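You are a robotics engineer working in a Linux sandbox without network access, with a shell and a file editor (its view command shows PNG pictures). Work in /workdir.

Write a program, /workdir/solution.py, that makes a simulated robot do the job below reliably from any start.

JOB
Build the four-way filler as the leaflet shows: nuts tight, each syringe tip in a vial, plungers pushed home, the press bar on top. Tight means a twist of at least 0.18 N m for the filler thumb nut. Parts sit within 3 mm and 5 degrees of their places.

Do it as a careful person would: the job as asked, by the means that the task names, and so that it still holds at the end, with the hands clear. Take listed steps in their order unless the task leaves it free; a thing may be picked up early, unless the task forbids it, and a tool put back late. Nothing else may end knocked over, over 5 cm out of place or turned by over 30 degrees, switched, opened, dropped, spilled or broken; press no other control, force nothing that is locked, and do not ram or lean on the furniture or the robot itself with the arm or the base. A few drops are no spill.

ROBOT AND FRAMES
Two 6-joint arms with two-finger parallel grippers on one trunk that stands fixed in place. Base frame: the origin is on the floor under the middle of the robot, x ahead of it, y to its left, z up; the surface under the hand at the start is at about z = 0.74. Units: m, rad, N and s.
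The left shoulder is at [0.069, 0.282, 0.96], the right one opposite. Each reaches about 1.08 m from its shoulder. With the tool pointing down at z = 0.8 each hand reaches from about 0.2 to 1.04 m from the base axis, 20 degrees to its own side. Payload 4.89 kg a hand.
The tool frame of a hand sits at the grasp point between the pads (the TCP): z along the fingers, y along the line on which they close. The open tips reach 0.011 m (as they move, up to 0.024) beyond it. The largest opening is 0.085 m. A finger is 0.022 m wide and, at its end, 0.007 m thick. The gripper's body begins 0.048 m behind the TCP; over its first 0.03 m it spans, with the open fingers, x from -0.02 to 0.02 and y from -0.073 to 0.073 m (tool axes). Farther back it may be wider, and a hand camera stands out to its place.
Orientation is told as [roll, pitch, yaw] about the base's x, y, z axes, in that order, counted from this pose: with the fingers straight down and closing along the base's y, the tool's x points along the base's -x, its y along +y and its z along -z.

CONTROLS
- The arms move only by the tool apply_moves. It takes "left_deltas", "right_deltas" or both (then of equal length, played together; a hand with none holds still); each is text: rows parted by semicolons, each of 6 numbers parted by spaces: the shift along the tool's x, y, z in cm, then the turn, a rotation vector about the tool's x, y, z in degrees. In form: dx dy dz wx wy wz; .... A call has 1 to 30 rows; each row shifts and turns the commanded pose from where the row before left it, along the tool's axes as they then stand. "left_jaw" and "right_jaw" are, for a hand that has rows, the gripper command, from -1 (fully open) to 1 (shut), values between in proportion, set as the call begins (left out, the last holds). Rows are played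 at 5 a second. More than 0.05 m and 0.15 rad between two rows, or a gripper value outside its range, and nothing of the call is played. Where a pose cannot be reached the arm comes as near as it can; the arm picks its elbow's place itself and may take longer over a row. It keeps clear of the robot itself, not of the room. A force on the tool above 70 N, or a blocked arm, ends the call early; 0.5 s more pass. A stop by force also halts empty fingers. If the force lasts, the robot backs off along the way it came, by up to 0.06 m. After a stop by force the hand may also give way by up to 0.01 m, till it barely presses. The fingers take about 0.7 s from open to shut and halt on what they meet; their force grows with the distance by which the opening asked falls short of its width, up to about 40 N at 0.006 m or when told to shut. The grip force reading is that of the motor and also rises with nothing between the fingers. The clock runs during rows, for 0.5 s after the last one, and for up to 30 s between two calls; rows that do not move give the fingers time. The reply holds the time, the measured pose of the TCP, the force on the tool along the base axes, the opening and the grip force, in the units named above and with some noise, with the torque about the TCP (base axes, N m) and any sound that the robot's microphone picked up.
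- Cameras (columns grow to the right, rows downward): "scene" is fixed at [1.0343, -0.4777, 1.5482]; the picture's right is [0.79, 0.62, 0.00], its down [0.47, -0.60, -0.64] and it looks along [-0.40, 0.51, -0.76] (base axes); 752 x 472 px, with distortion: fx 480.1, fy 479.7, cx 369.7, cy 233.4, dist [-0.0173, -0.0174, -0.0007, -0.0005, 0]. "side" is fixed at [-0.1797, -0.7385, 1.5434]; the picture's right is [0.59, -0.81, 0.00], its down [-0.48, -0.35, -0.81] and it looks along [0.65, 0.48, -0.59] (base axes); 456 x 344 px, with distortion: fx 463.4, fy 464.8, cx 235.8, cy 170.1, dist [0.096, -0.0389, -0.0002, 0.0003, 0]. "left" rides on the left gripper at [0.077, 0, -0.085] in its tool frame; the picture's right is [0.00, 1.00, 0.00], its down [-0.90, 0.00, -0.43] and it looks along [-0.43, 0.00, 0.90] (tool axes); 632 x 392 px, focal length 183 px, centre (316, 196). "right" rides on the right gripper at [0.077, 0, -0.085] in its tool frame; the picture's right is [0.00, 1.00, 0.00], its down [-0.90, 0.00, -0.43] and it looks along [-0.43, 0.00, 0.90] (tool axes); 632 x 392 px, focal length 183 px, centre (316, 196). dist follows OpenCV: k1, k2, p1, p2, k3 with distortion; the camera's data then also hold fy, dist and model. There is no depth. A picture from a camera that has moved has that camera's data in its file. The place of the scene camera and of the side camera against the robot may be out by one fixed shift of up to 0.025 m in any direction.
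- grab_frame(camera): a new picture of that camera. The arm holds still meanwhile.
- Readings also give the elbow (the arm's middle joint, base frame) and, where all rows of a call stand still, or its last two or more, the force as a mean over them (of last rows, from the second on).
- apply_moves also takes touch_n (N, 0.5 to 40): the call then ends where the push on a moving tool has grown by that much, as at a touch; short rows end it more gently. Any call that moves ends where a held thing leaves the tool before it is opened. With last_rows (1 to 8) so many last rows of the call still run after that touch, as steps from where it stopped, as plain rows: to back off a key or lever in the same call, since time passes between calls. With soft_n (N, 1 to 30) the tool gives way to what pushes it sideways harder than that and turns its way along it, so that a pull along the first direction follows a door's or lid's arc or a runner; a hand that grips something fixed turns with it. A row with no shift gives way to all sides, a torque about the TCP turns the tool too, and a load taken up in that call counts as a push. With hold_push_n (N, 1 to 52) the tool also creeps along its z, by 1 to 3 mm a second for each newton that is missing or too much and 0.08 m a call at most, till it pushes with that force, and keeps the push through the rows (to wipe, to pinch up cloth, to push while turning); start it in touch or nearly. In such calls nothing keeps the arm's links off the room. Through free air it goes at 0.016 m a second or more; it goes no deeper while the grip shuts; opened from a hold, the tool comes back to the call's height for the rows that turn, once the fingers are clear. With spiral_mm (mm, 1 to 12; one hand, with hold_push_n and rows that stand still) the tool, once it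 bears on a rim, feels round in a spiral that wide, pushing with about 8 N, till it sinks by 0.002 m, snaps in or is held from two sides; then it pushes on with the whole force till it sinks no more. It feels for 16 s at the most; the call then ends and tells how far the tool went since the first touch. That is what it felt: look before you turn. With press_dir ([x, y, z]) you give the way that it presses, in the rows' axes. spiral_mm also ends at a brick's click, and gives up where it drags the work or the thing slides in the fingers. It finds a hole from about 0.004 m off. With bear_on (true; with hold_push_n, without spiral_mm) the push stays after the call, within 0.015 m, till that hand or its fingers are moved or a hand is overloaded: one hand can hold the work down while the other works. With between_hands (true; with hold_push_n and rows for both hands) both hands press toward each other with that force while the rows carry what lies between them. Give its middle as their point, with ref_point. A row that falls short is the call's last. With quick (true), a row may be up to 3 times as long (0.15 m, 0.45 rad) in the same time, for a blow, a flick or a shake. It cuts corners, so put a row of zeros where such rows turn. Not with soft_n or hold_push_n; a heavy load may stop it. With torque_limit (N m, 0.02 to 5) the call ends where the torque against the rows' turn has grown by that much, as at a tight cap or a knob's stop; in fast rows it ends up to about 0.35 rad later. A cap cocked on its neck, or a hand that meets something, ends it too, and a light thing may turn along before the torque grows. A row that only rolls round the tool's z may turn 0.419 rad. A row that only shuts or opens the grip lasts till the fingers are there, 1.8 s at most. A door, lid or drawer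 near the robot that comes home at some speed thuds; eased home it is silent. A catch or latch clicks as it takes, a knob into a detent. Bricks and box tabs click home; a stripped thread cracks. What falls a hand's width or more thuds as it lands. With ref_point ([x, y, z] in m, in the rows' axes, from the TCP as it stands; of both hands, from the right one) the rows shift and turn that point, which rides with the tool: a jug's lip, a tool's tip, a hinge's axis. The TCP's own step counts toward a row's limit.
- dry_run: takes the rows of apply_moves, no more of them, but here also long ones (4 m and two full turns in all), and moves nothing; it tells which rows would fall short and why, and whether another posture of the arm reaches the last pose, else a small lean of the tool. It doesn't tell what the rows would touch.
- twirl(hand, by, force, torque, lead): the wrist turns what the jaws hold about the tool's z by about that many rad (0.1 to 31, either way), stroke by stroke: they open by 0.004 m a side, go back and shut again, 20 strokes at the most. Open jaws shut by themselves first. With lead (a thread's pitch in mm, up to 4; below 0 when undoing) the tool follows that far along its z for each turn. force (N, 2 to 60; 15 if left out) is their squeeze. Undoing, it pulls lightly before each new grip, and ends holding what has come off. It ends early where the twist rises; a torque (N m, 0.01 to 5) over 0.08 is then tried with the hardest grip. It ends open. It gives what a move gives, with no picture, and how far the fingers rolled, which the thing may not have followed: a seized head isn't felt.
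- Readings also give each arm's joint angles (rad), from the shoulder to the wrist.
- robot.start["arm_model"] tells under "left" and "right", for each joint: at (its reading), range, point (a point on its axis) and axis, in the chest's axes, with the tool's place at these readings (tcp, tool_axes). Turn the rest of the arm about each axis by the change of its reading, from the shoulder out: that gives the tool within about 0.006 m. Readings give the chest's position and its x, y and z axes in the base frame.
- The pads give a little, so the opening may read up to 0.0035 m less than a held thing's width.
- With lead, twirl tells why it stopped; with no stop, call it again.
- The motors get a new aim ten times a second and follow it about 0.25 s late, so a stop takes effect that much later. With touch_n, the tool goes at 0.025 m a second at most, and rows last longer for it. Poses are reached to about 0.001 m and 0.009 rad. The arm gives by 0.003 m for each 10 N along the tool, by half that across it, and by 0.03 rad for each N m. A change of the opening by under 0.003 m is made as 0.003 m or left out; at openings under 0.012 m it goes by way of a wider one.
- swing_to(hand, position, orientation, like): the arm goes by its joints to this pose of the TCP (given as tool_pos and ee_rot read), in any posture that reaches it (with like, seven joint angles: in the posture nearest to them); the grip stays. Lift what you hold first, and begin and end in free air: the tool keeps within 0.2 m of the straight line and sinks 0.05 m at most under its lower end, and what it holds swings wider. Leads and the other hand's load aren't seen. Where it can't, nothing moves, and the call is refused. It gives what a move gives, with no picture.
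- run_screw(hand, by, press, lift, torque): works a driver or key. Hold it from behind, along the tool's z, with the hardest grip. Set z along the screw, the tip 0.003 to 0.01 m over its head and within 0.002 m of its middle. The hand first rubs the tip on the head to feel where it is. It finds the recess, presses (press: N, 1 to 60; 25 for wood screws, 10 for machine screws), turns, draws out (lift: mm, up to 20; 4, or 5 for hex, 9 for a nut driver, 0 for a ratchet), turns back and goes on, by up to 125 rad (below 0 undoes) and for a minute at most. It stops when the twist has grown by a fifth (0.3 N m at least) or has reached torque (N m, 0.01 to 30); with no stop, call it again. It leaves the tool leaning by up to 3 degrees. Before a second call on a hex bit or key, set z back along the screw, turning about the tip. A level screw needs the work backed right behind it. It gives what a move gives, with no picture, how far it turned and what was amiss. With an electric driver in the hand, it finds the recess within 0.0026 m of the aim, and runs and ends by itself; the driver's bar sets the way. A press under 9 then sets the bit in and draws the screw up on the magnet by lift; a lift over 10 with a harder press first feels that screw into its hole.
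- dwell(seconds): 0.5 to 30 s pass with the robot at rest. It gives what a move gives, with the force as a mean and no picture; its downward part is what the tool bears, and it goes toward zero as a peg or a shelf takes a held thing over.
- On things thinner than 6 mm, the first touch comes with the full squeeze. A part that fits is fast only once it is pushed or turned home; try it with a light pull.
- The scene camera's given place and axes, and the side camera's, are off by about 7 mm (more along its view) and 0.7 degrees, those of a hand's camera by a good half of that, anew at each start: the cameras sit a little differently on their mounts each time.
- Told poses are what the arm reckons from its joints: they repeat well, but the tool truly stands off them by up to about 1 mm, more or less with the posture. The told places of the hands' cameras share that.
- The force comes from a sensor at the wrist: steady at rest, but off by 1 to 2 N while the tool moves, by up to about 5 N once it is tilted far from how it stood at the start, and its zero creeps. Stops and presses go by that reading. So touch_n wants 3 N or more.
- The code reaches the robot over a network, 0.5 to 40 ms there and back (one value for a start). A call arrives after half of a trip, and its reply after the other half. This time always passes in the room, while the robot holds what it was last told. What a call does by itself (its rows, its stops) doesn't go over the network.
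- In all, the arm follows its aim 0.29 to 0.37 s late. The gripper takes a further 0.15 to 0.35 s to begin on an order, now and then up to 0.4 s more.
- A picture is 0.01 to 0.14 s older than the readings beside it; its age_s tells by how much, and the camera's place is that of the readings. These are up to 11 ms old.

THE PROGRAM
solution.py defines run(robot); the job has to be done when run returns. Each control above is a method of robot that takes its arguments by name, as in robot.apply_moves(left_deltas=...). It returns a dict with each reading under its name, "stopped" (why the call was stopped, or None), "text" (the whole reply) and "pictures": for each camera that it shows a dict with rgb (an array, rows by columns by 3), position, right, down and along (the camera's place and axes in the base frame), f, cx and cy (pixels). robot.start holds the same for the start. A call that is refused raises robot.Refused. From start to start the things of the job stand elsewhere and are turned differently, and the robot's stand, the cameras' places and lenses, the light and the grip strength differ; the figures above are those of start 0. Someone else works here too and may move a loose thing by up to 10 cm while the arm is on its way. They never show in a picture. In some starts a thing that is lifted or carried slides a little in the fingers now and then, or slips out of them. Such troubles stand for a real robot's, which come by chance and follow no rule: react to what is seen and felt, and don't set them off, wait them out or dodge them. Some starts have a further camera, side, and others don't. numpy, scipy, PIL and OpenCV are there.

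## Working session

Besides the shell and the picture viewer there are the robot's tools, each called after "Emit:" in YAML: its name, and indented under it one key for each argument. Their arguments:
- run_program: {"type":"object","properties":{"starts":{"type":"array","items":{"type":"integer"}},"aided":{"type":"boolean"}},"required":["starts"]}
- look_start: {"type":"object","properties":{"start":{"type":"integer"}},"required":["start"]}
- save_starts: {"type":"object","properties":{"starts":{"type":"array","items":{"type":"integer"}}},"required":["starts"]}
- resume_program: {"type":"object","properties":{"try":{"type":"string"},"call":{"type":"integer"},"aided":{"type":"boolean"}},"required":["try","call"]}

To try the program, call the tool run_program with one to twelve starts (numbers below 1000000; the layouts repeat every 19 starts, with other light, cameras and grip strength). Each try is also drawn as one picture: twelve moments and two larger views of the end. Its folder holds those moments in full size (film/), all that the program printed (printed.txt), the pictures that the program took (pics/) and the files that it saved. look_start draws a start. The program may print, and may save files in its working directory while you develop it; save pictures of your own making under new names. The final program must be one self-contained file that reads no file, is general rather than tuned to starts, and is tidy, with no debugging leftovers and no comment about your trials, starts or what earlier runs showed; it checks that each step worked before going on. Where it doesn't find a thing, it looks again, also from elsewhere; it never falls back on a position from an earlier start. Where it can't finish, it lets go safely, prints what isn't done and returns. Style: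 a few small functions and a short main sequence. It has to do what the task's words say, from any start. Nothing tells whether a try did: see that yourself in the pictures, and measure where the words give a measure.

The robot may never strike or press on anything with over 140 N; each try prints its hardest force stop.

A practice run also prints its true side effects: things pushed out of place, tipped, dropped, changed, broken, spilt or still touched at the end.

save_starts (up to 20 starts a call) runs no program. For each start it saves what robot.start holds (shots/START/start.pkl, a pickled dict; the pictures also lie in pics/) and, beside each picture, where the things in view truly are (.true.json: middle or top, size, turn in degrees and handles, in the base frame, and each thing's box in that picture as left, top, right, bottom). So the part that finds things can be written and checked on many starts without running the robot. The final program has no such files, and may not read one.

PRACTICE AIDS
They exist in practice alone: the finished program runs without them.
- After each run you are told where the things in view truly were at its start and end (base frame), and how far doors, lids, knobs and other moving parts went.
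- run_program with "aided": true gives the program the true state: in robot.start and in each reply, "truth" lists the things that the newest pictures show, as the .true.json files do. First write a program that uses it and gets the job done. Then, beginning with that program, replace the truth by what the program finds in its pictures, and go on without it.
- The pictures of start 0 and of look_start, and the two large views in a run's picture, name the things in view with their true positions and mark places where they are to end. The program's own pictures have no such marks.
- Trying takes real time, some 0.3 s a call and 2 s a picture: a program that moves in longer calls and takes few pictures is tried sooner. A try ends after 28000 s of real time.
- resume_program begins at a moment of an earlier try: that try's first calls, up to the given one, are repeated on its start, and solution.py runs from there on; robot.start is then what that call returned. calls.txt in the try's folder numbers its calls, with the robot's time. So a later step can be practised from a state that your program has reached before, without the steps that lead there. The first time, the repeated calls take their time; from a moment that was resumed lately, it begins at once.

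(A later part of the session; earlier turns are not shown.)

```bash
cd /workdir && cat src/d_plan.py
```

```text
# ------------------------------------------------------------------ planning

ASTRIDE = 0.008     # the opening at which the fingertips ride on a round part


def widened(heights, margin):
    size = 2 * round(margin / CELL) + 1
    return cv2.dilate(heights, cv2.getStructuringElement(cv2.MORPH_ELLIPSE if size < 20 else cv2.MORPH_RECT, (size, size)))


def look_up(chart, points):
    column, row = np.moveaxis(np.clip(cells(points) + 0.5, 0, np.subtract(GRID[::-1], 1)).astype(int), -1, 0)
    return chart[row, column]


def depth(heights, points):
    """How far the deepest of each set of points lies under a height map."""
    return (look_up(heights, points) - points[..., 2]).max(-1)


@lru_cache(None)
def hand_skin(millimetres):
    *fingers, palm, camera = gripper(millimetres / 1000)
    return np.vstack([skin(solid, 0.012) for solid in fingers] + [skin(palm, 0.025), skin(camera, 0.02)])


@lru_cache(None)
def thing_skin(kind):
    return np.vstack([skin(solid, 0.01) for solid in kind.solids + kind.extras])


class Relief:
    """Height maps of what stands on the table, with margins for the fingers, for travel and for the arm."""

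    def __init__(self, things, racks, felt):
        slices = []
        for thing in things:
            for solid in thing.kind.solids + thing.kind.extras:
                points = carry(thing.pose, skin(solid, np.ptp(solid, axis=0).max() / 16))
                levels = np.linspace(points[:, 2].min(), points[:, 2].max(), 13)
                slices += [(high, cells(points[points[:, 2] >= low])) for low, high in zip(levels, levels[1:])]
        self.hard = np.full(GRID, TABLE, np.float32)
        for z, points in sorted(slices, key=lambda one: one[0]):
            fill(self.hard, points, max(z, TABLE))
        self.hard = np.maximum(self.hard, felt)
        self.all = np.maximum(self.hard, racks)
        self.soft = [(4, self.all), (2, widened(self.all, 0.004)), (1, widened(self.all, 0.01))]
        self.travel = np.maximum(widened(self.all, 0.016), TABLE + 0.035) + 0.012
        self.links = widened(self.hard, 0.05) + 0.065

    def rate(self, side, tools, gap, rise, slack=0.0):
        """The cost of tool poses that are entered from above, and how far each has to stop short."""
        costs, short = np.full(len(tools), np.inf), np.zeros(len(tools))
        tilt, skew = np.degrees(np.arccos(np.clip(-tools[:, 2, 2], -1, 1))), abs(tools[:, 2, 1])
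        open_ = np.flatnonzero((tilt < 62) & (skew < 0.45))
        open_ = open_[overreach(side, tools[open_]) + overreach(side, shifted(tools[open_], z=rise)) == 0]
        open_ = open_[depth(self.hard, carry(tools[open_], gripper(gap)[0])) < slack]
        spare, roll, links = posture(side, shifted(tools[open_], z=rise))
        points = carry(tools[open_], hand_skin(round(1000 * gap)))
        lift = np.maximum(depth(self.hard, points) + (0.002 if slack else 0.001), 0)
        cost = (tilt[open_] / 22) ** 2 + (skew[open_] / 0.2) ** 2 + ramp(spare, 0.015, 0) + ramp(abs(roll), 2.4, 3)
        cost += 4 * lift / max(slack, 0.001)
        for weight, heights in self.soft:
            cost += weight * np.sqrt(ramp(depth(heights, points) - lift, 0, 0.012))
        costs[open_] = np.where((lift <= slack) & (depth(self.links, links) + rise < 0), cost, np.inf)
        short[open_] = lift
        return costs, short

    def clear(self, hand, tools):
        """The tool poses, each raised till the hand and its load are well over everything."""
        lifts = [depth(self.travel, carry(tools, hand_skin(round(1000 * gap)))) for gap in (hand.gap, hand.opening)]
        lifts.append(depth(self.links, posture(hand.side, tools)[2]))
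        if hand.load:
            kind = hand.load.kind
            lifts.append(depth(self.travel, carry(tools @ hand.hold, thing_skin(kind))) + kind.slide)
        tools = tools.copy()
        tools[:, 2, 3] += np.maximum(np.max(lifts, axis=0), 0)
        return tools

    def route(self, hand, goal):
        """Stops on a way over everything, from above the hand's pose to above the goal."""
        def drawn_in(pose, by):
            return shifted(pose, *by * unit(np.array([0.06, 0.3 * hand.side]) - pose[:2, 3]))

        ways = []
        for leave, arrive in product((0, 0.08, 0.16), repeat=2):
            stops = [drawn_in(hand.aim, leave), drawn_in(goal, arrive), goal]
            way = self.clear(hand, hand.path(*stops, step=0.011))
            z = ndimage.maximum_filter1d(way[:, 2, 3], 5)
            way[:, 2, 3] = np.minimum(np.maximum.accumulate(z), np.maximum.accumulate(z[::-1])[::-1])
            ways.append((30 * overreach(hand.side, way).max() + way[:, 2, 3].max() + 0.002 * len(way), way))
        way = min(ways, key=lambda one: one[0])[1]
        above = self.clear(hand, goal[None])[0]
        return [shifted(hand.aim, z=max(way[0, 2, 3] - hand.aim[2, 3], 0))] * 2 + [*way[::3], way[-1], way[-1], above]


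def headroom(relief, thing):
    """How far a thing can sink before it meets something."""
    return -depth(relief.hard, carry(thing.pose, thing_skin(thing.kind)))


@lru_cache(None)
def holds(kind):
    """The ways to hold a kind of thing: tool poses in its frame, the widths there, their costs and which are spares."""
    found = []
    pads = [(0.016, 0), (0.012, 0), (0.008, 0), (0.005, 0), (0.003, 0), (0.005, 0.006), (0.005, -0.006), (0.003, 0.008), (0.003, -0.008)]
    for (rank, (place, width)), tilt, (bite, aside) in product(enumerate(kind.pinches + kind.spares), range(-180, 180, 15), pads):
        tool = place @ frame(pitch=tilt) @ DOWN @ frame((aside, 0, bite - fingertip(width)))
        if bite <= kind.bite and (kind is BASE or carry(inv(tool), kind.points)[:, 2].min() > -0.055):
            cost = min(rank, 1) * 1.5 + 1.5 * (kind.bite / bite - 1) ** 0.7 + 100 * abs(aside)
            found.append((tool, width, cost, rank >= len(kind.pinches)))
    return [np.array(column) for column in zip(*found)]


@dataclass
class Grip:
    """How a hand takes a thing from one pose and leaves it in another."""
    hand: Hand
    width: float
    tool: np.ndarray        # in the thing's frame
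    start: np.ndarray
    goal: np.ndarray
    short: float            # how far over the goal it lets go
    seated: bool


def rate_holds(relief, hand, kind, pose, slack=0.0, seated=False):
    """For each hold of a thing in this pose: its cost, the best of its like poses, and how far it stops short."""
    tools, widths, own, spare = holds(kind)
    poses = np.array([pose @ frame(yaw=360 * turn / kind.turns) for turn in range(kind.turns)])
    costs, shorts = np.zeros((2, len(poses), len(tools)))
    rise = kind.entry + 0.02 if seated else 0.04
    for width in set(widths):
        some = widths == width
        placed = (poses[:, None] @ tools[some]).reshape(-1, 4, 4)
        rated = relief.rate(hand.side, placed, width + (0.008 if seated else 0.012), rise, slack)
        costs[:, some], shorts[:, some] = np.reshape(rated, (2, len(poses), -1))
    if seated:
        costs[:, spare | ((kind is NUT) & (tools[:, 2, 2] > -0.999))] = np.inf
    best = costs.argmin(0)
    return costs.min(0) + own / 2, poses[best], shorts[best, np.arange(len(tools))]


def occupied(relief, top):
    """A height map that a thing on the table has to keep out of."""
    return widened(np.where(top, relief.all, 2 * TABLE).astype(np.float32), 0.006)


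def openness(relief, top, enough):
    """A map of the room around each place on the table, less what it lies beyond easy reach."""
    free = (relief.all <= TABLE + 0.001) & (top > 0)
    room = CELL * (ndimage.distance_transform_edt(free) - ndimage.distance_transform_edt(~free))
    return np.minimum(room, enough) - np.maximum(REMOTE - 0.75, 0)


def free_spots(relief, top, kind, *points):
    """The roomiest places for a thing on the table near these points."""
    worth = openness(relief, top, np.ptp(kind.points, axis=0).max() / 2 + 0.04)
    for point in points:
        best = np.unravel_index((worth - 0.1 * norm(PLACES - point, axis=-1)).argmax(), GRID)
        yield PLACES[best]
        worth[norm(PLACES - PLACES[best], axis=-1) < 0.12] = -np.inf


def plan(relief, top, hands, part, seat):
    """The grip that takes a part to its seat or, where none does well, first to a better place on the table."""
    kind = part.kind
    poses = [part.pose, seat]
    rated = [[rate_holds(relief, hand, kind, part.pose) for hand in hands],
             [rate_holds(relief, hand, kind, seat, kind.entry / 2, seated=True) for hand in hands]]

    def links():
        costs = np.array([np.concatenate([one[0] for one in both]) for both in rated])
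        return np.array([(row + costs).min(1) for row in costs]), costs

    if links()[0][0, 1] > 22:
        taken = occupied(relief, top)
        for spot, (pitch, roll) in product(free_spots(relief, top, kind, *[part.pose[:2, 3], seat[:2, 3]] * 2), kind.rests):
            yaws = (0,) if pitch % 180 == 0 and kind.turns > 2 else range(0, 360, 45)
            laid = [frame((*spot, TABLE), yaw) @ resting(kind, pitch, roll) for yaw in yaws]
            poses += [pose for pose in laid if depth(taken, carry(pose, thing_skin(kind))) < 0.001]
        rated += [[rate_holds(relief, hand, kind, pose, 0.006) for hand in hands] for pose in poses[2:]]
    steps, costs = links()
    steps += 10
    total = steps[0] + shortest_path(steps, indices=1)
    total[0] = np.inf
    goal = total.argmin()
    if np.isinf(total[goal]):
        return None
    side, hold = divmod((costs[0] + costs[goal]).argmin(), costs.shape[1] // len(hands))
    tools, widths, *_ = holds(kind)
    return Grip(hands[side], widths[hold], tools[hold], rated[0][side][1][hold], rated[goal][side][1][hold],
                rated[goal][side][2][hold], goal == 1)


def plan_nudge(relief, top, hands, part):
    """A hand, its pose with the fingertips astride a fallen part, and the way that draws the part into the open."""
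    body, axis = carry(part.pose, skin(part.kind.solids[0], 0.005)), part.pose[:3, 2]
    angles = np.radians(range(0, 360, 15))
    ways = np.vstack([length * np.c_[np.cos(angles), np.sin(angles), 0 * angles] for length in (0.02, 0.04, 0.06)])
    room = openness(relief, top, 0.04)
    rooms = [look_up(room, body + share * ways[:, None]) for share in (0, 0.3, 0.6, 1)]
    gains = np.diff(np.mean(rooms, 2) + np.min(rooms, 2), axis=0)
    gains = (gains + np.minimum(gains, 0)).sum(0)
    crest = frame((*part.middle[:2], body[:, 2].max()), np.degrees(np.arctan2(axis[1], axis[0])))
    stances = np.array(list(product((0, 180), (-0.3, 0, 0.3), range(-40, 41, 20), (-15, 0, 15))))
    tools = np.array([crest @ frame(yaw=yaw) @ frame((along * np.ptp(body @ axis), 0, 0), 0, pitch, roll)
                      @ DOWN @ frame((0.011 * np.sign(pitch), 0, -fingertip(ASTRIDE))) for yaw, along, pitch, roll in stances])
    for way in ways[np.argsort(-gains)[:(gains > 0.005).sum()]]:
        costs = [sum(relief.rate(hand.side, shifted(tools, *share * way), ASTRIDE, 0.04)[0] for share in (0, 0.5, 1))
                 + 10 * abs(stances[:, 1]) for hand in hands]
        side, stance = np.unravel_index(np.argmin(costs), np.shape(costs))
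        if costs[side][stance] < 30:
            return hands[side], tools[stance], way
    return None


def shortfall(base):
    """How far the studs of a base in this pose lie beyond where an upright tool can turn their nuts."""
    tools = np.array([frame((base @ (x / 1000, 0, 0.215, 1))[:3]) @ DOWN for x in ENDS])
    return np.maximum(0.008 - np.maximum(posture(1, tools)[0], posture(-1, tools)[0]), 0).sum()


def plan_drag(relief, top, hands, base):
    """The grip on an end wall that draws the base best toward the robot."""
    tools, widths, own, _ = holds(BASE)
    taken = occupied(relief, top)
    outline_ = skin(box(260, 96, 2, 2), 0.005)
    options = []
    for end, angle, way in product((0, 180), np.radians(range(0, 360, 15)), (0.02, 0.035, 0.05, 0.07, 0.09)):
        start = base @ frame(yaw=end)
        pivot = frame((-0.09, 0, 0))
        moves = [start @ frame((share * way * np.cos(angle), 0, 0)) @ pivot
                 @ frame(yaw=np.degrees(share * way * np.sin(angle) / 0.21)) @ inv(pivot) for share in (0.5, 1)]
        gain = shortfall(base) - shortfall(moves[1])
        if gain > 0 and depth(taken, carry(np.array(moves), outline_)).max() < 0:
            options.append((way - 5 * gain + 0.02 * (shortfall(moves[1]) > 0), start, moves[1]))
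    for _, start, goal in sorted(options, key=lambda one: one[0]):
        costs = [own + sum(relief.rate(hand.side, pose @ tools, 0.024, 0.04)[0] for pose in (start, goal)) for hand in hands]
        side, hold = np.unravel_index(np.argmin(costs), np.shape(costs))
        if costs[side][hold] < 20:
            return Grip(hands[side], widths[hold], tools[hold], start, goal, 0, False)
    return None


def viewpoints(relief, hand, point, count):
    """Tool poses from which the hand's camera sees a point closely, from several sides."""
    inward = unit(np.array([0.06, 0.42 * hand.side]) - point[:2])
    ways = list(product(range(0, 360, 30), (0, 15, 30), (0, 0.04, 0.08, 0.12)))
    tools = relief.clear(hand, np.array([
        frame(point + (*(back * inward), 0.045)) @ twist([0, 0, 0, *np.radians(tilt) * inward[::-1] * (-1, 1), 0])
        @ frame(yaw=yaw) @ DOWN for yaw, tilt, back in ways]))
    cameras = carry(tools, np.array([[0.077, 0, -0.085]]))[:, 0]
    seen = ((point - cameras)[:, None] @ tools[:, :3, :3])[:, 0]
    distance = norm(seen, axis=1)
    central = seen @ (-0.26, 0, 0.97) / distance
    costs = distance + 0.3 * ramp(central, 0.97, 0.75) + 0.001 * np.array(ways)[:, 1] + (overreach(hand.side, tools) > 0)
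    chosen = []
    for _ in range(count):
        chosen.append(costs.argmin())
        costs += 0.2 * ramp(norm(cameras - cameras[chosen[-1]], axis=1), 0.16, 0)
    return sorted((tools[i] for i in chosen if overreach(hand.side, tools[i]) == 0), key=lambda tool: posture(hand.side, tool)[1])
```

```bash
cd /workdir && cat src/e_job.py
```

```text
# ------------------------------------------------------------------ the bench

class Bench:
    """What is known of the table, and the hands that work at it."""

    def __init__(self, robot):
        self.hands = [Hand(robot, "left"), Hand(robot, "right")]
        self.things, self.base, self.top = [], None, None
        self.racks, self.felt = np.full((2, *GRID), TABLE, np.float32)
        self.calibrated = False
        self.part = self.seat = None        # the part in work and the seat meant for it
        self.phantoms = []                  # finds that a closer look did not bear out

    @property
    def mounted(self):
        return [thing for thing in self.things if thing.seat is not None]

    def vacant(self):
        """The kinds and seats that are still to be filled, in the leaflet's order."""
        return [(kind, frame((place / 1000, 0, kind.level))) for kind in PARTS
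                for place in kind.places[sum(thing.kind is kind and thing.done for thing in self.things):]]

    def relief(self, *without):
        gone = [*without, *(hand.load for hand in self.hands)]
        return Relief([thing for thing in self.things if thing not in gone], self.racks, self.felt)

    def rise(self, hand):
        hand.move(self.relief().clear(hand, hand.aim[None])[0])

    def go(self, hand, goal):
        """Brings a hand over a pose, as low as is safe, once the other one is out of the way."""
        relief = self.relief()
        for other in self.hands:
            if other is not hand and apart(other.pose, other.home) > 0.02:
                other.move(*relief.route(other, other.home))
        hand.move(*relief.route(hand, goal))

    def look_around(self, point, count, hands):
        """Close views of a point, by the nearest of the hands."""
        hand = min(hands, key=lambda hand: abs(point[1] - 0.42 * hand.side) + 0.1 * (apart(hand.pose, hand.home) < 0.02))
        hand.opening, views = 0.085, []
        for tool in viewpoints(self.relief(), hand, point, count):
            self.go(hand, tool)
            views.append(hand.look())
        return views

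    def scan(self, aside):
        """Views of the whole table from above, from places so far nearer, lower and more to the side."""
        views = []
        for hand in self.hands:
            hand.opening = 0.085
            stations = [(x, y) for y, order in ((0.48, 1), (0.28, -1), (0.08, 1)) for x in (0.5, 0.69, 0.89)[::order]]
            for x, y in stations:
                self.go(hand, frame((x - aside, (y + aside) * hand.side, 1.035 - aside), pitch=-15 * (x > 0.8)) @ DOWN)
                views.append(hand.look())
        return views

    def survey(self):
        """Finds everything that is not mounted yet; looks closely where the part in work was last."""
        close = self.trace(self.part) if self.part else []
        for aside in (0, 0.09, 0.045):
            views = close + self.scan(aside)
            self.identify(views)
            if not self.calibrated:
                self.calibrate()
                self.identify(views)
            if sum(thing.kind in PARTS for thing in self.things) == sum(len(kind.places) for kind in PARTS):
                break

    def trace(self, part):
        """Close views of where a part was last; notes whether it has ended in its seat."""
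        home = self.base.pose @ self.seat
        near = apart(part.pose, home) < 0.015
        part.pose = home if near else shifted(part.pose, z=-max(headroom(self.relief(part), part), 0))
        views = self.look_around(part.middle, 3, self.hands)
        part.seat = self.seat if near and in_seat(views, part.kind, home) else None
        return views

    def calibrate(self):
        """Learns how each hand's camera sits, from close views of the base."""
        for hand in self.hands:
            views = self.look_around(self.base.middle, 5, [hand])
            self.base.pose, support = fit(views, BASE, self.base.pose, LEVEL, reach=6, hands=[hand])
            if support < 0.7:
                raise Setback("the base is not where it was")
        self.calibrated = True

    def identify(self, views):
        """Makes a new list of the things on the table from views of all of it."""
        def account(*things):
            self.things += things
            for view in views:
                view.cover(self.things)

        mounted, self.things = self.mounted, []
        account()
        self.top, bare = find_table(views)
        account(find_leaflet(views, self.top, bare))
        pose = max(search(views, BASE, 0), key=lambda one: one[0])[1]
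        if not self.calibrated:
            self.base = Thing(BASE, fit(views, BASE, pose, LEVEL, reach=6, hands=self.hands)[0])
        self.things += [self.base, *mounted]
        pose = pose @ frame(yaw=180 * (pose[:3, 0] @ self.base.pose[:3, 0] < 0))
        if self.calibrated and norm(untwist(inv(pose) @ self.base.pose) * (1, 1, 1, 0, 0, 0.1)) > 0.005:
            self.shift_base(pose)
        account()
        for kind in (PLATE, BAR, UPRIGHT, PLUNGER, BARREL, NUT, VIAL):
            account(*self.find(views, kind, len(kind.places) - sum(thing.kind is kind for thing in mounted)))
        self.racks = find_racks(views)

    def find(self, views, kind, count):
        """So many loose parts of a kind: as they are supplied and, failing that, fallen."""
        if not count:
            return []
        found = search(views, kind, count)
        troubled = self.part and self.part.kind is kind and self.part.seat is None
        if troubled:
            found.append(refine(views, kind, self.part.pose))
        if troubled or len(likeliest(kind, found, count, self.phantoms)) < count:
            found += self.fallen(views, kind, count, self.things, IN_REACH)
        return likeliest(kind, found, count, self.phantoms)

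    def fallen(self, views, kind, count, others, area):
        """Candidates for parts that have fallen on the table, the base or the plate."""
        found = []
        for board in [thing for thing in self.mounted if thing.kind is PLATE] + [self.base]:
            for view in views:
                view.cover(others, board)
            floor = carry(board.pose, board.kind.points)[:, 2].max() - TABLE
            found += search(views, kind, 0, area & around(board, 0.02), floor)
        for view in views:
            view.cover(others)
        return found + search(views, kind, count, area, 0)

    def examine(self, part):
        """Finds how a part lies, from several sides."""
        views = self.look_around(part.middle, 3, self.hands)
        area = around(part, 0.11)
        found = self.fallen(views, part.kind, -1, [thing for thing in self.things if thing is not part], area)
        found += [refine(views, part.kind, part.pose), *search(views, part.kind, -1, area)]
        found = likeliest(part.kind, found, 1, [])
        if not found:
            self.phantoms.append(part)
            raise Setback(f"the {part.kind.name} is not where it was")
        part.pose = found[0].pose

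    def shift_base(self, pose):
        self.base.pose = pose
        for thing in self.mounted:
            thing.pose = pose @ thing.seat

    def track_base(self, view, load):
        """Follows the filler in a close view, by its plate once that is on."""
        guide = next((thing for thing in self.mounted if thing.kind is PLATE), self.base)
        view.hide([load] + [thing for thing in self.mounted if thing.middle[2] > guide.middle[2] or thing.kind is BARREL])
        if len(outline(view, guide.kind, guide.pose)[0]) < 25:
            return
        pose, support = fit([view], guide.kind, guide.pose, LEVEL, reach=4)
        if support < 0.4:
            raise Setback("the base is not where it was")
        self.shift_base(blend(guide.pose, pose) @ inv(guide.pose) @ self.base.pose)


# ------------------------------------------------------------------ handling

LATTICE = sorted((np.array([i + j / 2, j * 0.866]) for i, j in product(range(-5, 6), repeat=2)), key=norm)[:55]
PADS = frame((0, 0, 0.015))


def descend(bench, hand, part, tool):
    """Lowers the open fingers around a part; notes where they meet something."""
    hand.move(shifted(tool, z=hand.aim[2, 3] - tool[2, 3]))
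    if hand.lower(tool, 5, slow=0.003) > 0.003:
        for finger in gripper(hand.gap)[:2]:
            corners = carry(hand.pose, finger)
            fill(bench.felt, cells(corners), corners[:, 2].min() + 0.002)
        raise Setback(f"the fingers met something over the {part.kind.name}")


def pick(bench, part, grip, leeway=0.012):
    """Takes hold of a part, after a last look at it."""
    hand = grip.hand
    hand.opening = grip.width + leeway
    bench.go(hand, grip.start @ grip.tool)
    score, pose = refine([hand.look()], part.kind, grip.start, level=True)
    if score < 0.5 or apart(pose, grip.start) > 0.012:
        raise Setback(f"the {part.kind.name} is not where it was")
    part.pose = blend(grip.start, pose)
    tool = part.pose @ grip.tool
    descend(bench, hand, part, tool)
    hand.set_jaws(0)
    if not -0.004 < hand.gap - grip.width < 0.0025:
        bench.phantoms += [part] * (hand.gap < 0.003)
        hand.set_jaws(grip.width + leeway)
        raise Setback(f"the fingers did not close on the {part.kind.name}")
    askew = untwist(inv(hand.pose @ PADS) @ tool @ PADS) * (1, 0, 1, 0, 1, 0)
    hand.load, hand.origin, hand.hold = part, part.pose, PADS @ twist(askew) @ inv(grip.tool @ PADS)


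def release(bench, hand, leeways=(0.03, 0.016)):
    """Opens the fingers as wide as there is room for."""
    near = widened(bench.relief().all, 0.002)
    roomy = [more for more in leeways if depth(near, carry(hand.pose, hand_skin(round(1000 * (hand.gap + more))))) < 0]
    part, hand.load = hand.load, None
    part.pose = hand.pose @ hand.hold
    hand.set_jaws(hand.gap + max(roomy, default=0.008 if leeways else 0.005))


def see_load(hand, view):
    """Finds whether the part sits otherwise in the fingers than it was taken."""
    kind, start = hand.load.kind, hand.pose @ hand.hold
    pose, support = fit([view], kind, start, IN_HAND, hand.pose @ PADS)
    shift = norm(Thing(kind, pose).middle - Thing(kind, start).middle)
    if support > 0.6 and (kind is PLUNGER or lean(hand.origin) > 5 or shift > 0.003):
        hand.hold = inv(hand.pose) @ pose
    hand.load.pose = hand.pose @ hand.hold


def probe(hand, tool, clearance):
    """Steps over to a tool pose at which the part would meet the seat's rim; returns how high over it it stops."""
    over = max(tool[2, 3] + 0.003, hand.aim[2, 3] + clearance)
    hand.move(shifted(hand.aim, z=over - hand.aim[2, 3]), shifted(tool, z=over - tool[2, 3]))
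    return hand.lower(shifted(tool, z=-0.0045), 3, slow=0.012 + hand.load.kind.slide) - 0.0045


def peck(hand, goal, entry, play):
    """Feels for the seat around the pose in which the part would be home; returns the tool pose for that."""
    hold = hand.hold
    for offset in LATTICE:
        height = probe(hand, shifted(goal, *offset * play, entry) @ inv(hold), 0.002 * offset.any())
        if height > 0.003:
            slide = probe(hand, shifted(goal, *0.005 * goal[:2, 0], entry) @ inv(hold), min(entry, 0.02) + 0.003)
            if not -0.003 < slide < 0.045:
                raise Setback(f"something is in the way of the {hand.load.kind.name}")
            hold = hand.hold = inv(hand.pose) @ shifted(hand.pose @ hold, z=-slide)
            height = probe(hand, shifted(goal, *offset * play, entry) @ inv(hold), 0.002)
        if height < -0.003:
            return shifted(goal, *offset * play) @ inv(hold)
    raise Setback(f"the {hand.load.kind.name} did not go into its seat")


def insert(bench, part, grip):
    """Carries the part over its seat, feels it in and lets go."""
    hand, kind, goal = grip.hand, part.kind, inv(bench.base.pose) @ grip.goal
    bench.go(hand, grip.goal @ inv(hand.hold))
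    view = hand.look()
    see_load(hand, view)
    if kind is not PLATE:
        bench.track_base(view, part)
    tool = peck(hand, bench.base.pose @ goal, kind.entry, kind.play)
    if hand.lower(shifted(tool, z=grip.short or -0.007), 6, slow=0.011) < 0.003 and not grip.short:
        raise Setback(f"there is no seat under the {kind.name}")
    release(bench, hand)
    part.pose, part.seat = bench.base.pose @ bench.seat, bench.seat


def set_down(bench, hand, pose):
    """Puts what the hand holds on the table or into a rack."""
    kind = hand.load.kind
    bench.go(hand, pose @ inv(hand.hold))
    see_load(hand, hand.look())
    racked = standing(kind, pose) and pose[2, 3] > TABLE + 0.003
    tool = peck(hand, pose, 0.026, 0.001) if racked else pose @ inv(hand.hold)
    hand.lower(shifted(tool, z=-0.005), 3, slow=0.009 + kind.slide)
    release(bench, hand)
    bench.rise(hand)


def let_go(bench):
    """Puts back what a hand still holds, or else down on a free spot, and lifts the hands clear."""
    for hand in bench.hands:
        with suppress(Setback):
            if hand.load:
                set_down(bench, hand, hand.origin)
        with suppress(Setback):
            if hand.load:
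                kind, held = hand.load.kind, hand.pose @ hand.hold
                spot = next(free_spots(bench.relief(), bench.top, kind, held[:2, 3]))
                set_down(bench, hand, shifted(held, *spot - held[:2, 3], -hover(kind, held)))
        with suppress(Setback):
            if hand.load:
                release(bench, hand)
            bench.rise(hand)


def press(hand, plunger):
    """Pushes a plunger home with the shut fingertips."""
    top = plunger.pose[:3, 3] + (0, 0, PLUNGER.points[:, 2].max())
    tip = np.array([np.clip(-0.07 * hand.aim[2, 0], -0.011, 0.011), 0, fingertip(0)])
    tool = shifted(hand.aim, *(top - carry(hand.aim, tip[None])[0]))
    hand.snapped = False
    hand.move(shifted(hand.aim, z=tool[2, 3] + 0.02 - hand.aim[2, 3]))
    hand.set_jaws(0)
    hand.move(shifted(tool, z=0.02))
    proud = hand.lower(shifted(tool, z=-0.006), 4, slow=0.011) - 0.006
    for force in (20, 35, 50):
        if proud < -0.003 or hand.snapped:
            break
        hand.play([hand.aim] * 8, hold_push_n=force, press_dir=list(-hand.aim[2, :3]))
        proud = hand.pose[2, 3] - tool[2, 3]
    hand.move(shifted(hand.pose, z=0.02))
    hand.aim = hand.pose
    if not -0.003 < proud < 0.002:
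        raise Setback("the plunger is not home")


def tighten(bench, hand, nut):
    """Runs a nut that sits on its stud down the thread till it is tight."""
    hand.set_jaws(0.036)
    hand.move(shifted(hand.aim, *(nut.pose[:2, 3] - hand.aim[:2, 3])))
    for _ in range(6):
        hand.call(hand.robot.twirl, hand=hand.name, by=31, force=15, torque=0.25, lead=1.0)
        hand.opening = hand.gap
        if "twist" in hand.stopped:
            nut.pose, nut.seat = shifted(nut.pose, z=-0.006), shifted(nut.seat, z=-0.006)
            return bench.rise(hand)
    raise Setback("the nut did not get tight")


def drag_base(bench):
    """Draws the base nearer where the arms could not turn the nuts on it."""
    for _ in range(6):
        if shortfall(bench.base.pose) < 0.003 or any(thing.kind is UPRIGHT for thing in bench.mounted):
            return
        grip = plan_drag(bench.relief(bench.base, *bench.mounted), bench.top, bench.hands, bench.base.pose)
        if grip is None:
            return
        hand = grip.hand
        pick(bench, bench.base, grip, leeway=0.005)
        try:
            hand.move(shifted(hand.aim, z=0.0005))
            hand.move(grip.goal @ inv(hand.hold), step=0.008)
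            hand.play([hand.aim] * 4, soft_n=1)
        finally:
            if hand.load:
                release(bench, hand, ())
        bench.shift_base(bench.base.pose)
        bench.rise(hand)
        views = bench.look_around(bench.base.middle, 3, [hand])
        pose = max(search(views, BASE, -1), key=lambda one: one[0])[1]
        bench.shift_base(pose @ frame(yaw=180 * (pose[:3, 0] @ bench.base.pose[:3, 0] < 0)))


def nudge(bench, part):
    """Draws a part that lies on the table away from what hems it in; returns whether that could be done."""
    if standing(part.kind, part.pose) or hover(part.kind, part.pose) > 0.003:
        return False
    found = plan_nudge(bench.relief(part), bench.top, bench.hands, part)
    if found:
        hand, tool, way = found
        hand.opening = ASTRIDE
        bench.go(hand, tool)
        hand.lower(shifted(tool, z=-0.012), 3, slow=0.015)
        hand.move(shifted(hand.aim, *way), step=0.004, hold_push_n=6, press_dir=list(-hand.aim[2, :3]))
        hand.aim, part.pose = hand.pose, shifted(part.pose, *way)
        bench.rise(hand)
    return bool(found)


def choose(bench, kind):
    """The loose part of a kind that is nearest to the seat and can be gripped, and the grip."""
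    goal = bench.base.pose @ bench.seat
    loose = [thing for thing in bench.things if thing.kind is kind and thing.seat is None]
    for part in sorted(loose, key=lambda thing: (thing is not bench.part, apart(thing.pose, goal))):
        bench.part = part
        for nudges in range(4):
            if not standing(kind, part.pose):
                bench.examine(part)
            grip = plan(bench.relief(part), bench.top, bench.hands, part, goal)
            hemmed_in = grip is None or bench.felt.max() > TABLE + 0.001
            if nudges == 3 or not (hemmed_in and nudge(bench, part)):
                break
        if grip:
            return part, grip
    bench.felt[:] = TABLE
    raise Setback(f"no {kind.name} is within reach" if loose else f"no {kind.name} is to be seen")


def check(bench, hand, part):
    """Lifts the hand off a part that it has mounted and sees that the part stays behind."""
    bench.rise(hand)
    if not in_seat([hand.look()], part.kind, part.pose):
        bench.trace(part)
    if part.seat is None:
        raise Setback(f"the {part.kind.name} did not stay in its seat")


def fetch(bench, kind):
    """Brings a part into its seat, by way of the table where it needs a new grip; returns the hand that did it."""
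    for _ in range(4):
        part, grip = choose(bench, kind)
        pick(bench, part, grip)
        if grip.seated:
            insert(bench, part, grip)
            return grip.hand
        set_down(bench, grip.hand, grip.goal)
    raise Setback(f"no grip takes the {kind.name} to its seat")


def return_to(bench, part):
    """Brings a hand back to a part that is in its seat already."""
    grip = plan(bench.relief(part), bench.top, bench.hands, part, part.pose)
    if grip is None:
        raise Setback(f"the {part.kind.name} is out of reach")
    hand, tool = grip.hand, grip.start @ grip.tool
    hand.opening = grip.width + 0.01
    bench.go(hand, tool)
    descend(bench, hand, part, tool)
    return hand


def square(bench, plunger):
    """Turns a syringe by its plunger till the barrel's flange lies across the plate."""
    barrel = shifted(plunger.pose, z=BARREL.level - PLUNGER.level)
    for _ in range(8):
        turn = flange_turn(bench.look_around(Thing(FLANGE, barrel).middle, 2, bench.hands), barrel)
        if abs(turn) < 2.5:
            return
        hand = return_to(bench, plunger)
        hand.set_jaws(0)
        hand.move(barrel @ frame(yaw=np.clip(-turn, -20, 20)) @ inv(barrel) @ hand.aim, step=0.005)
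        hand.set_jaws(0.028)
        bench.rise(hand)
    print("A syringe is left turned in its hole.")


def mount(bench, kind, seat):
    """Fills one seat, unless a part has ended there already, and makes the part fast."""
    bench.seat = seat
    hand = None if bench.part and bench.part.seat is not None else fetch(bench, kind)
    if kind is NUT:
        tighten(bench, hand or return_to(bench, bench.part), bench.part)
    elif kind is PLUNGER:
        press(hand or return_to(bench, bench.part), bench.part)
        square(bench, bench.part)
    elif hand:
        check(bench, hand, bench.part)
    bench.part.done, bench.part, bench.felt[:] = True, None, TABLE


def run(robot):
    bench = Bench(robot)
    setbacks = 0
    while bench.vacant() and setbacks < 10:
        try:
            bench.survey()
            for kind, seat in bench.vacant():
                drag_base(bench)
                mount(bench, kind, seat)
                setbacks = 0
        except Setback as setback:
            print("Setback:", setback)
            setbacks += 1
            let_go(bench)
    for hand in bench.hands:
        with suppress(Setback):
            bench.go(hand, hand.home)
    if bench.vacant():
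        print("Not mounted:", ", ".join(kind.name for kind, _ in bench.vacant()))
```

```bash
cd /workdir && cat tmp/t42.py; echo ------; cat tmp/t13.py; echo -----; cat tmp/debug.py; echo -----; cat tmp/drop.py; echo ----; cat tmp/t26.py; ls runs | tail -20
```

```text
# collect close views of lying plungers
from t13 import *
import os
S=[]
for d in sorted(glob.glob('runs/03[15]_start*')):
    R=Run(m,d); last=None
    for f in R.F:
        if f['kind']=='plunger' and f['who']=='examine': last=f
        if f['kind']=='plunger' and f['who']=='plan' and last is not None:
            p=f['things'][f['part']][1]
            if m.lean(p)>20:
                e,t=R.true(m.PLUNGER,p,last['views'][0])
                S.append((d,last['views'],p,[x for i,x in enumerate(f['things']) if i!=f['part']],t if t and np.linalg.norm(e)<.02 else None))
            last=None
pickle.dump(S,open('tmp/plu.pkl','wb')); print(len(S),[(s[0][5:],s[1][0],bool(s[4])) for s in S])
ims=[]
for j in range(0,len(S),2):
    d,vn,p,th,t=S[j]; R=Run(m,d)
    for i in vn[:2]:
        v=R.view(i); ims.append(crop(m,v,m.PLUNGER,[p],size=160,sc=1.2)[:190,:190])
        c=np.uint8(np.clip(128+v.contrast('purple')*250,0,255)); ims.append(crop(m,v,m.PLUNGER,[p],size=160,sc=1.2,img=np.dstack([c]*3))[:190,:190])
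save('tmp/o.png',grid(ims[:48],8))
------
import sys; sys.path.insert(0,'/workdir/tmp')
from data import *
m=lib('a','b','c','d','e')
def load(kind):
    S=[];Rs={}
    for e in pickle.load(open('tmp/exam.pkl','rb')):
        if e['kind']!=kind: continue
        R=Rs.get(e['run']) or Rs.setdefault(e['run'],Run(m,e['run']))
        vs=[R.view(i) for i in e['views']]
        T=[t for v in vs for t in v.truth or [] if t['name'].split()[-1]==kind]
        if not T: continue
        t=min(T,key=lambda t:np.linalg.norm(t['centre']-e['start'][:3,3]))
        if np.linalg.norm(t['centre']-e['start'][:3,3])>.04+.06*(kind!='nut'): continue
        for v in vs: v.cover([m.Thing(R.K[k],p) for k,p,s in e['things']])
        S.append((e,vs,t))
    return S
if __name__=='__main__':
    S=load('nut'); print(len(S),[t['tilt'] for e,v,t in S])
    for lo,hub,dia,top in ((8,12.5,26,16),(7,13,26,16),(6,13,26,16),(6,13,25.5,16),(6,13,25,16),(7,13,25.5,16),(7,13,25,16)):
        K=m.Kind('nut','brass',[m.disc(dia,lo,top),m.disc(hub,0,lo)]); r=[]
        for e,vs,t in S:
            if t['tilt']==0:
                p,s=m.fit(vs,K,m.frame((*t['centre'][:2],t['centre'][2]-.008)),m.FLAT); q,s2=m.fit(vs,K,p,m.ANYHOW); r.append((s,(p[2,3]-.74)*1000,m.lean(q),s2))
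        r=np.array(r); print(lo,hub,dia,'sup',np.percentile(r[:,0],[0,25,50]).round(2),'z',np.percentile(r[:,1],[0,50,100]).round(1),'lean',np.percentile(r[:,2],[50,100]).round(1),'free',np.median(r[:,3]).round(2))
-----


# ---- development logging
import pickle as _pk, sys as _sys, traceback as _tb, time as _tm
np.set_printoptions(suppress=True, linewidth=200, precision=1)
_D = dict(truth=[], n=0, views=[], fits=[], t=0, calls=0, depth=0)
_logf = open('log.txt', 'w')
def _log(*a): print(f"{_D['calls']:4d} {_D['t']:5.0f}", *a, file=_logf, flush=True)
def _mm(v): return np.array2string(np.asarray(v) * 1000, precision=1, suppress_small=True)
_print = print
def print(*a, **k):
    if 'file' not in k: _log('PRINT', *a)
    _print(*a, **k)
def _true(kind, pose, truth=None):
    pts = kind.points; c = carry(pose, ((pts.min(0) + pts.max(0)) / 2)[None])[0]
    T = [t for t in (truth or _D['truth'] or []) if t['name'].split()[-1] == kind.name]
    if not T: return ''
    t = min(T, key=lambda t: norm(c - t['centre']))
    return f"err{_mm(c - t['centre'])} tilt {lean(pose):.1f}/{t['tilt']}" + (f" yaw {(heading(pose) - t['yaw'] + 90) % 180 - 90:.1f}" if kind.turns == 2 else '')
class _Robot:
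    def __init__(s, r): s.r = r; s.start = r.start; s.Refused = r.Refused
    def __getattr__(s, n):
        def f(**k):
            _D['calls'] += 1
            o = getattr(s.r, n)(**k); _D['t'] = o.get('t', _D['t']); _D['last'] = o
            if 'truth' in o and n == 'grab_frame': _D['truth'] = o['truth']
            if _D['calls'] > 3000: raise RuntimeError('too many calls')
            heard = [l for l in o['text'].split('\n') if 'heard' in l]
            if heard or n == 'twirl' or (o.get('stopped') and ('touch_n' not in k or 'left the' in o['stopped'])):
                _log('  *', n, (o.get('stopped') or '')[:110], *([_mm(o[h+'_tool_pos']) for h in ('left', 'right') if h+'_deltas' in k]), *heard, *[l[:150] for l in o['text'].split('\n') if n == 'twirl' and 'roll' in l])
            return o
        return f
_look = Hand.look
def _l(s):
    v = _look(s); v.no = len(_D['views'])
    _D['views'].append(dict(hand=s.name, pose=s.pose, gap=s.gap, eye=s.eye, truth=_D['truth'], call=_D['calls'], colour=s.table_colour)); return v
Hand.look = _l
_fit = fit
def fit(views, kind, start, spread, axes=None, reach=5, floor=0.0, hands=()):
    pose, sup = _fit(views, kind, start, spread, axes, reach, floor, hands)
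    who = _sys._getframe(1).f_code.co_name; who = _sys._getframe(2).f_code.co_name if who == 'refine' else who
    if who not in ('search', '<listcomp>', 'flange_turn'):
        _D['fits'].append(dict(who=who, views=[v.no for v in views], kind=kind.name, start=start, spread=spread, axes=axes, reach=reach, floor=floor, pose=pose))
        mv = Thing(kind, pose).middle - Thing(kind, start).middle
        _log(f'  fit {who} {kind.name} v{views[-1].no} sup {sup:.2f} pl {0 if kind is FLANGE else plainness(views, kind, pose):.2f} moved{_mm(mv)}', _true(kind, pose), *[_mm(untwist(h.eye)) for h in hands])
    return pose, sup
def _wrap(name, after=None, before=None, owner=None):
    g = owner.__dict__[name] if owner else globals()[name]
    def f(*a, **k):
        if before: _log(name, before(*a, **k))
        r = g(*a, **k)
        if after: _log(name, after(r, *a, **k))
        return r
    setattr(owner, name, f) if owner else globals().__setitem__(name, f)
_wrap('mount', before=lambda b, k, p: f'======== {k.name} {p[0,3]*1000:.0f}')
_gs = lambda g, *a: g and f'{g.hand.name} w{g.width*1000:.0f} tilt {180-lean(g.start@g.tool):.0f}/{180-lean(g.goal@g.tool):.0f} seated {g.seated} short {g.short*1000:.0f} from{_mm(g.start[:3,3])} lean {lean(g.start):.0f} to{_mm(g.goal[:3,3])}'
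_wrap('plan', _gs); _wrap('plan_drag', _gs)
_wrap('pick', lambda r, b, p, g, **k: f'gap {g.hand.gap*1000:.1f} off{_mm(untwist(g.hand.hold @ g.tool)[:3])}')
_lower = Hand.lower
def _lo(s, goal, force, slow=0.006):
    r = _lower(s, goal, force, slow); _D.setdefault('low', []).append(f"{r*1000:.1f}{'!' if s.stopped else ''}"); return r
Hand.lower = _lo
def _lows(): return ' '.join(_D.pop('low', []))
_peck = peck
def peck(hand, goal, entry, play):
    tool = goal @ inv(hand.hold)
    _lows(); rec = dict(who='peck', kind=hand.load.kind.name, views=[len(_D['views']) - 1], tool=tool, hold=hand.hold, found=None); _D['fits'].append(rec)
    try: r = _peck(hand, goal, entry, play)
    finally: l = _lows().split(); _log('  peck', len(l), *l[:3], '..', *l[3:][-3:])
    rec['found'] = hand.pose; rec['n'] = len(l)
    _log('  in at', _mm(r[:3, 3] - tool[:3, 3])); return r
_wrap('release', before=lambda b, h, *a: f"{_lows()} F{_D['last'].get(h.name+'_ft_force')} M{_D['last'].get(h.name+'_moment')}")
_wrap('plan_nudge', lambda r, *a: r and f'{r[0].name} at{_mm(r[1][:3,3])} tilt {180-lean(r[1]):.0f} way{_mm(r[2])}')
_wrap('press', lambda r, *a: _lows()); _wrap('in_seat', lambda r, *a: r)
_wrap('flange_turn', lambda r, v, p: f'{r:.1f} true ' + _true(BARREL, p))
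_lik = likeliest
def likeliest(kind, found, count, ph):
    r = _lik(kind, found, count, ph); more = _lik(kind, found, count + 1, ph)
    sc = lambda t: max(s for s, p in found if p is t.pose)
    _sys._getframe(1).f_code.co_name == 'find' and _D.get('lf') == (kind, len(found)) or _log('  found', kind.name, *[f'{sc(t):.2f}{_mm(t.middle).replace(" ",",").replace(",,",",")}L{lean(t.pose):.0f}' for t in more], _true(kind, r[0].pose) if count == 1 and r else ''); _D['lf'] = (kind, len(found)); return r
_plan = plan
def plan(relief, top, hands, part, seat):
    b = _sys._getframe(1).f_locals['bench']; g = _plan(relief, top, hands, part, seat)
    _D['fits'].append(dict(who='plan', kind=part.kind.name, views=[len(_D['views']) - 1], part=b.things.index(part), seat=seat, ok=bool(g), things=[(t.kind.name, t.pose, t.seat) for t in b.things], maps=__import__('zlib').compress(_pk.dumps((b.racks, b.felt, b.top)))))
    return g
_run = run
def run(robot):
    t0 = _tm.time()
    try: _run(_Robot(robot))
    except Exception: _log(_tb.format_exc()); _print(_tb.format_exc()[-600:])
    _log('END', f'{_tm.time()-t0:.0f}s real')
    _pk.dump((_D['views'], _D['fits']), open('dbg.pkl', 'wb'))
-----


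# ---- practice harness: lets one part of each kind fall on the way to its seat
_insert = insert
_H = dict(rng=None, dropped=set(), fails=0, tries={})
def insert(bench, part, grip):
    hand, kind = grip.hand, part.kind
    if _H['rng'] is None: _H['rng'] = np.random.default_rng(int(abs(bench.base.pose[:2, 3].sum()) * 1e7) + _SEED)
    rng = _H['rng']; left = sum(k is kind for k, _ in bench.vacant())
    if kind.name in _KINDS and kind not in _H['dropped'] and rng.random() < 1 / max(left, 1):
        _H['dropped'].add(kind)
        way = hand.path(*bench.relief().route(hand, grip.goal @ inv(hand.hold)))
        n = int(rng.integers(2, max(len(way) - 3, 3)))
        hand.play(way[:n]); hand.load = None; hand.opening = hand.gap + 0.012; hand.play(way[n:n + 2])
        part.pose = hand.pose @ hand.hold; hand.set_jaws(0)
        _log('DROP', kind.name, n, len(way), _mm(part.middle))
        raise Setback(f'the {kind.name} was dropped by the harness')
    return _insert(bench, part, grip)
_mount2 = mount
def mount(bench, kind, seat):
    key = (kind.name, seat[0, 3]); _H['tries'][key] = _H['tries'].get(key, 0) + 1
    if _H['tries'][key] > 5:
        _log('PRINT GAVE UP', key); _print('GAVE UP', key)
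        if kind in (UPRIGHT, PLATE, BAR): raise RuntimeError('gave up')
        t = Thing(kind, bench.base.pose @ seat, seat, True); bench.things.append(t); bench.part = None
        if kind is BARREL: PLUNGER.places = PLUNGER.places[:0]; BAR.places = ()
        raise Setback('skipping')
    _mount2(bench, kind, seat)
----
# t26.py run... : replay the survey after each drop/slip offline and compare the fallen part with the truth
from t13 import *
import re,time,zlib
def replay(d,only=None):
    R=Run(m,d); L=open(d+'/log.txt').read()
    for call,kind in re.findall(r'(\d+) +\d+ PRINT Setback: the (\w+) (?:was dropped|slipped)',L):
        if only and kind not in only: continue
        call=int(call); idx=[i for i,v in enumerate(R.V) if v['call']>call][:21]
        f=[f for f in R.F if f['who']=='plan' and f['views'][0]<idx[0]][-1]
        things,part,relief,top,H=state(m,R,f); K=part.kind
        b=m.Bench.__new__(m.Bench); b.things=things; b.base=[t for t in things if t.kind is m.BASE][0]; b.calibrated=True; b.phantoms=[]
        b.racks,b.felt,b.top=pickle.loads(zlib.decompress(f['maps'])); b.hands=H
        for h in H: h.load=None
        ff=[g for g in R.F if g['who']=='find' and g['kind']==kind and g['views'][0]>=idx[0] and g['views'][0]<=idx[-1]]
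        before=[t for t in things if t.kind is K and t.seat is None and t is not part]
        if ff: part.pose=ff[0]['start']
        b.part=part; vs=[R.view(i) for i in idx]
        b.things=[t for t in things if t.kind is not K or t.seat is not None]
        for v in vs: v.cover(b.things)
        count=len(K.places)-sum(t.kind is K for t in b.mounted); t0=time.time()
        old=m.likeliest; S={}
        def lk(k,found,c,ph): S['f']=found; return old(k,found,c,ph)
        m.likeliest=lk; got=b.find(vs,K,count); m.likeliest=old
        more=old(K,S['f'],count+1,[]); sc=lambda t:max(s for s,p in S['f'] if p is t.pose)
        T=[t for i in range(idx[0],min(idx[-1]+12,len(R.V))) for t in R.V[i]['truth'] or [] if t['name'].split()[-1]==kind and R.V[i]['call']<call+62]
        out=[]
        for t in more:
            if any(np.linalg.norm(t.middle-o.middle)<.01 for o in before): continue
            c=m.carry(t.pose,((K.points.min(0)+K.points.max(0))/2)[None])[0]
            n=min(T,key=lambda u:np.linalg.norm(c-u['centre'])) if T else None
            out.append(f"{sc(t):.2f}@{np.round(c*1000).astype(int)}L{m.lean(t.pose):.0f}"+(f" err{np.linalg.norm(c-n['centre'])*1000:.0f} L{n['tilt']}" if n and np.linalg.norm(c-n['centre'])<.06 else ''))
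        print(d[5:],call,kind,len(got),'/',count,' | '.join(out),f'{time.time()-t0:.0f}s',flush=True)
        yield b,vs,got,R
if __name__=='__main__':
    for d in sys.argv[2:]:
        for _ in replay('runs/'+d,None if sys.argv[1]=='all' else sys.argv[1].split(',')): pass
032_start0
033_start4
034_start38
034_start39
034_start43
034_start44
034_start46
034_start47
034_start50
034_start51
034_start54
034_start56
035_start1
035_start11
035_start12
035_start14
035_start17
035_start2
035_start6
035_start9
```

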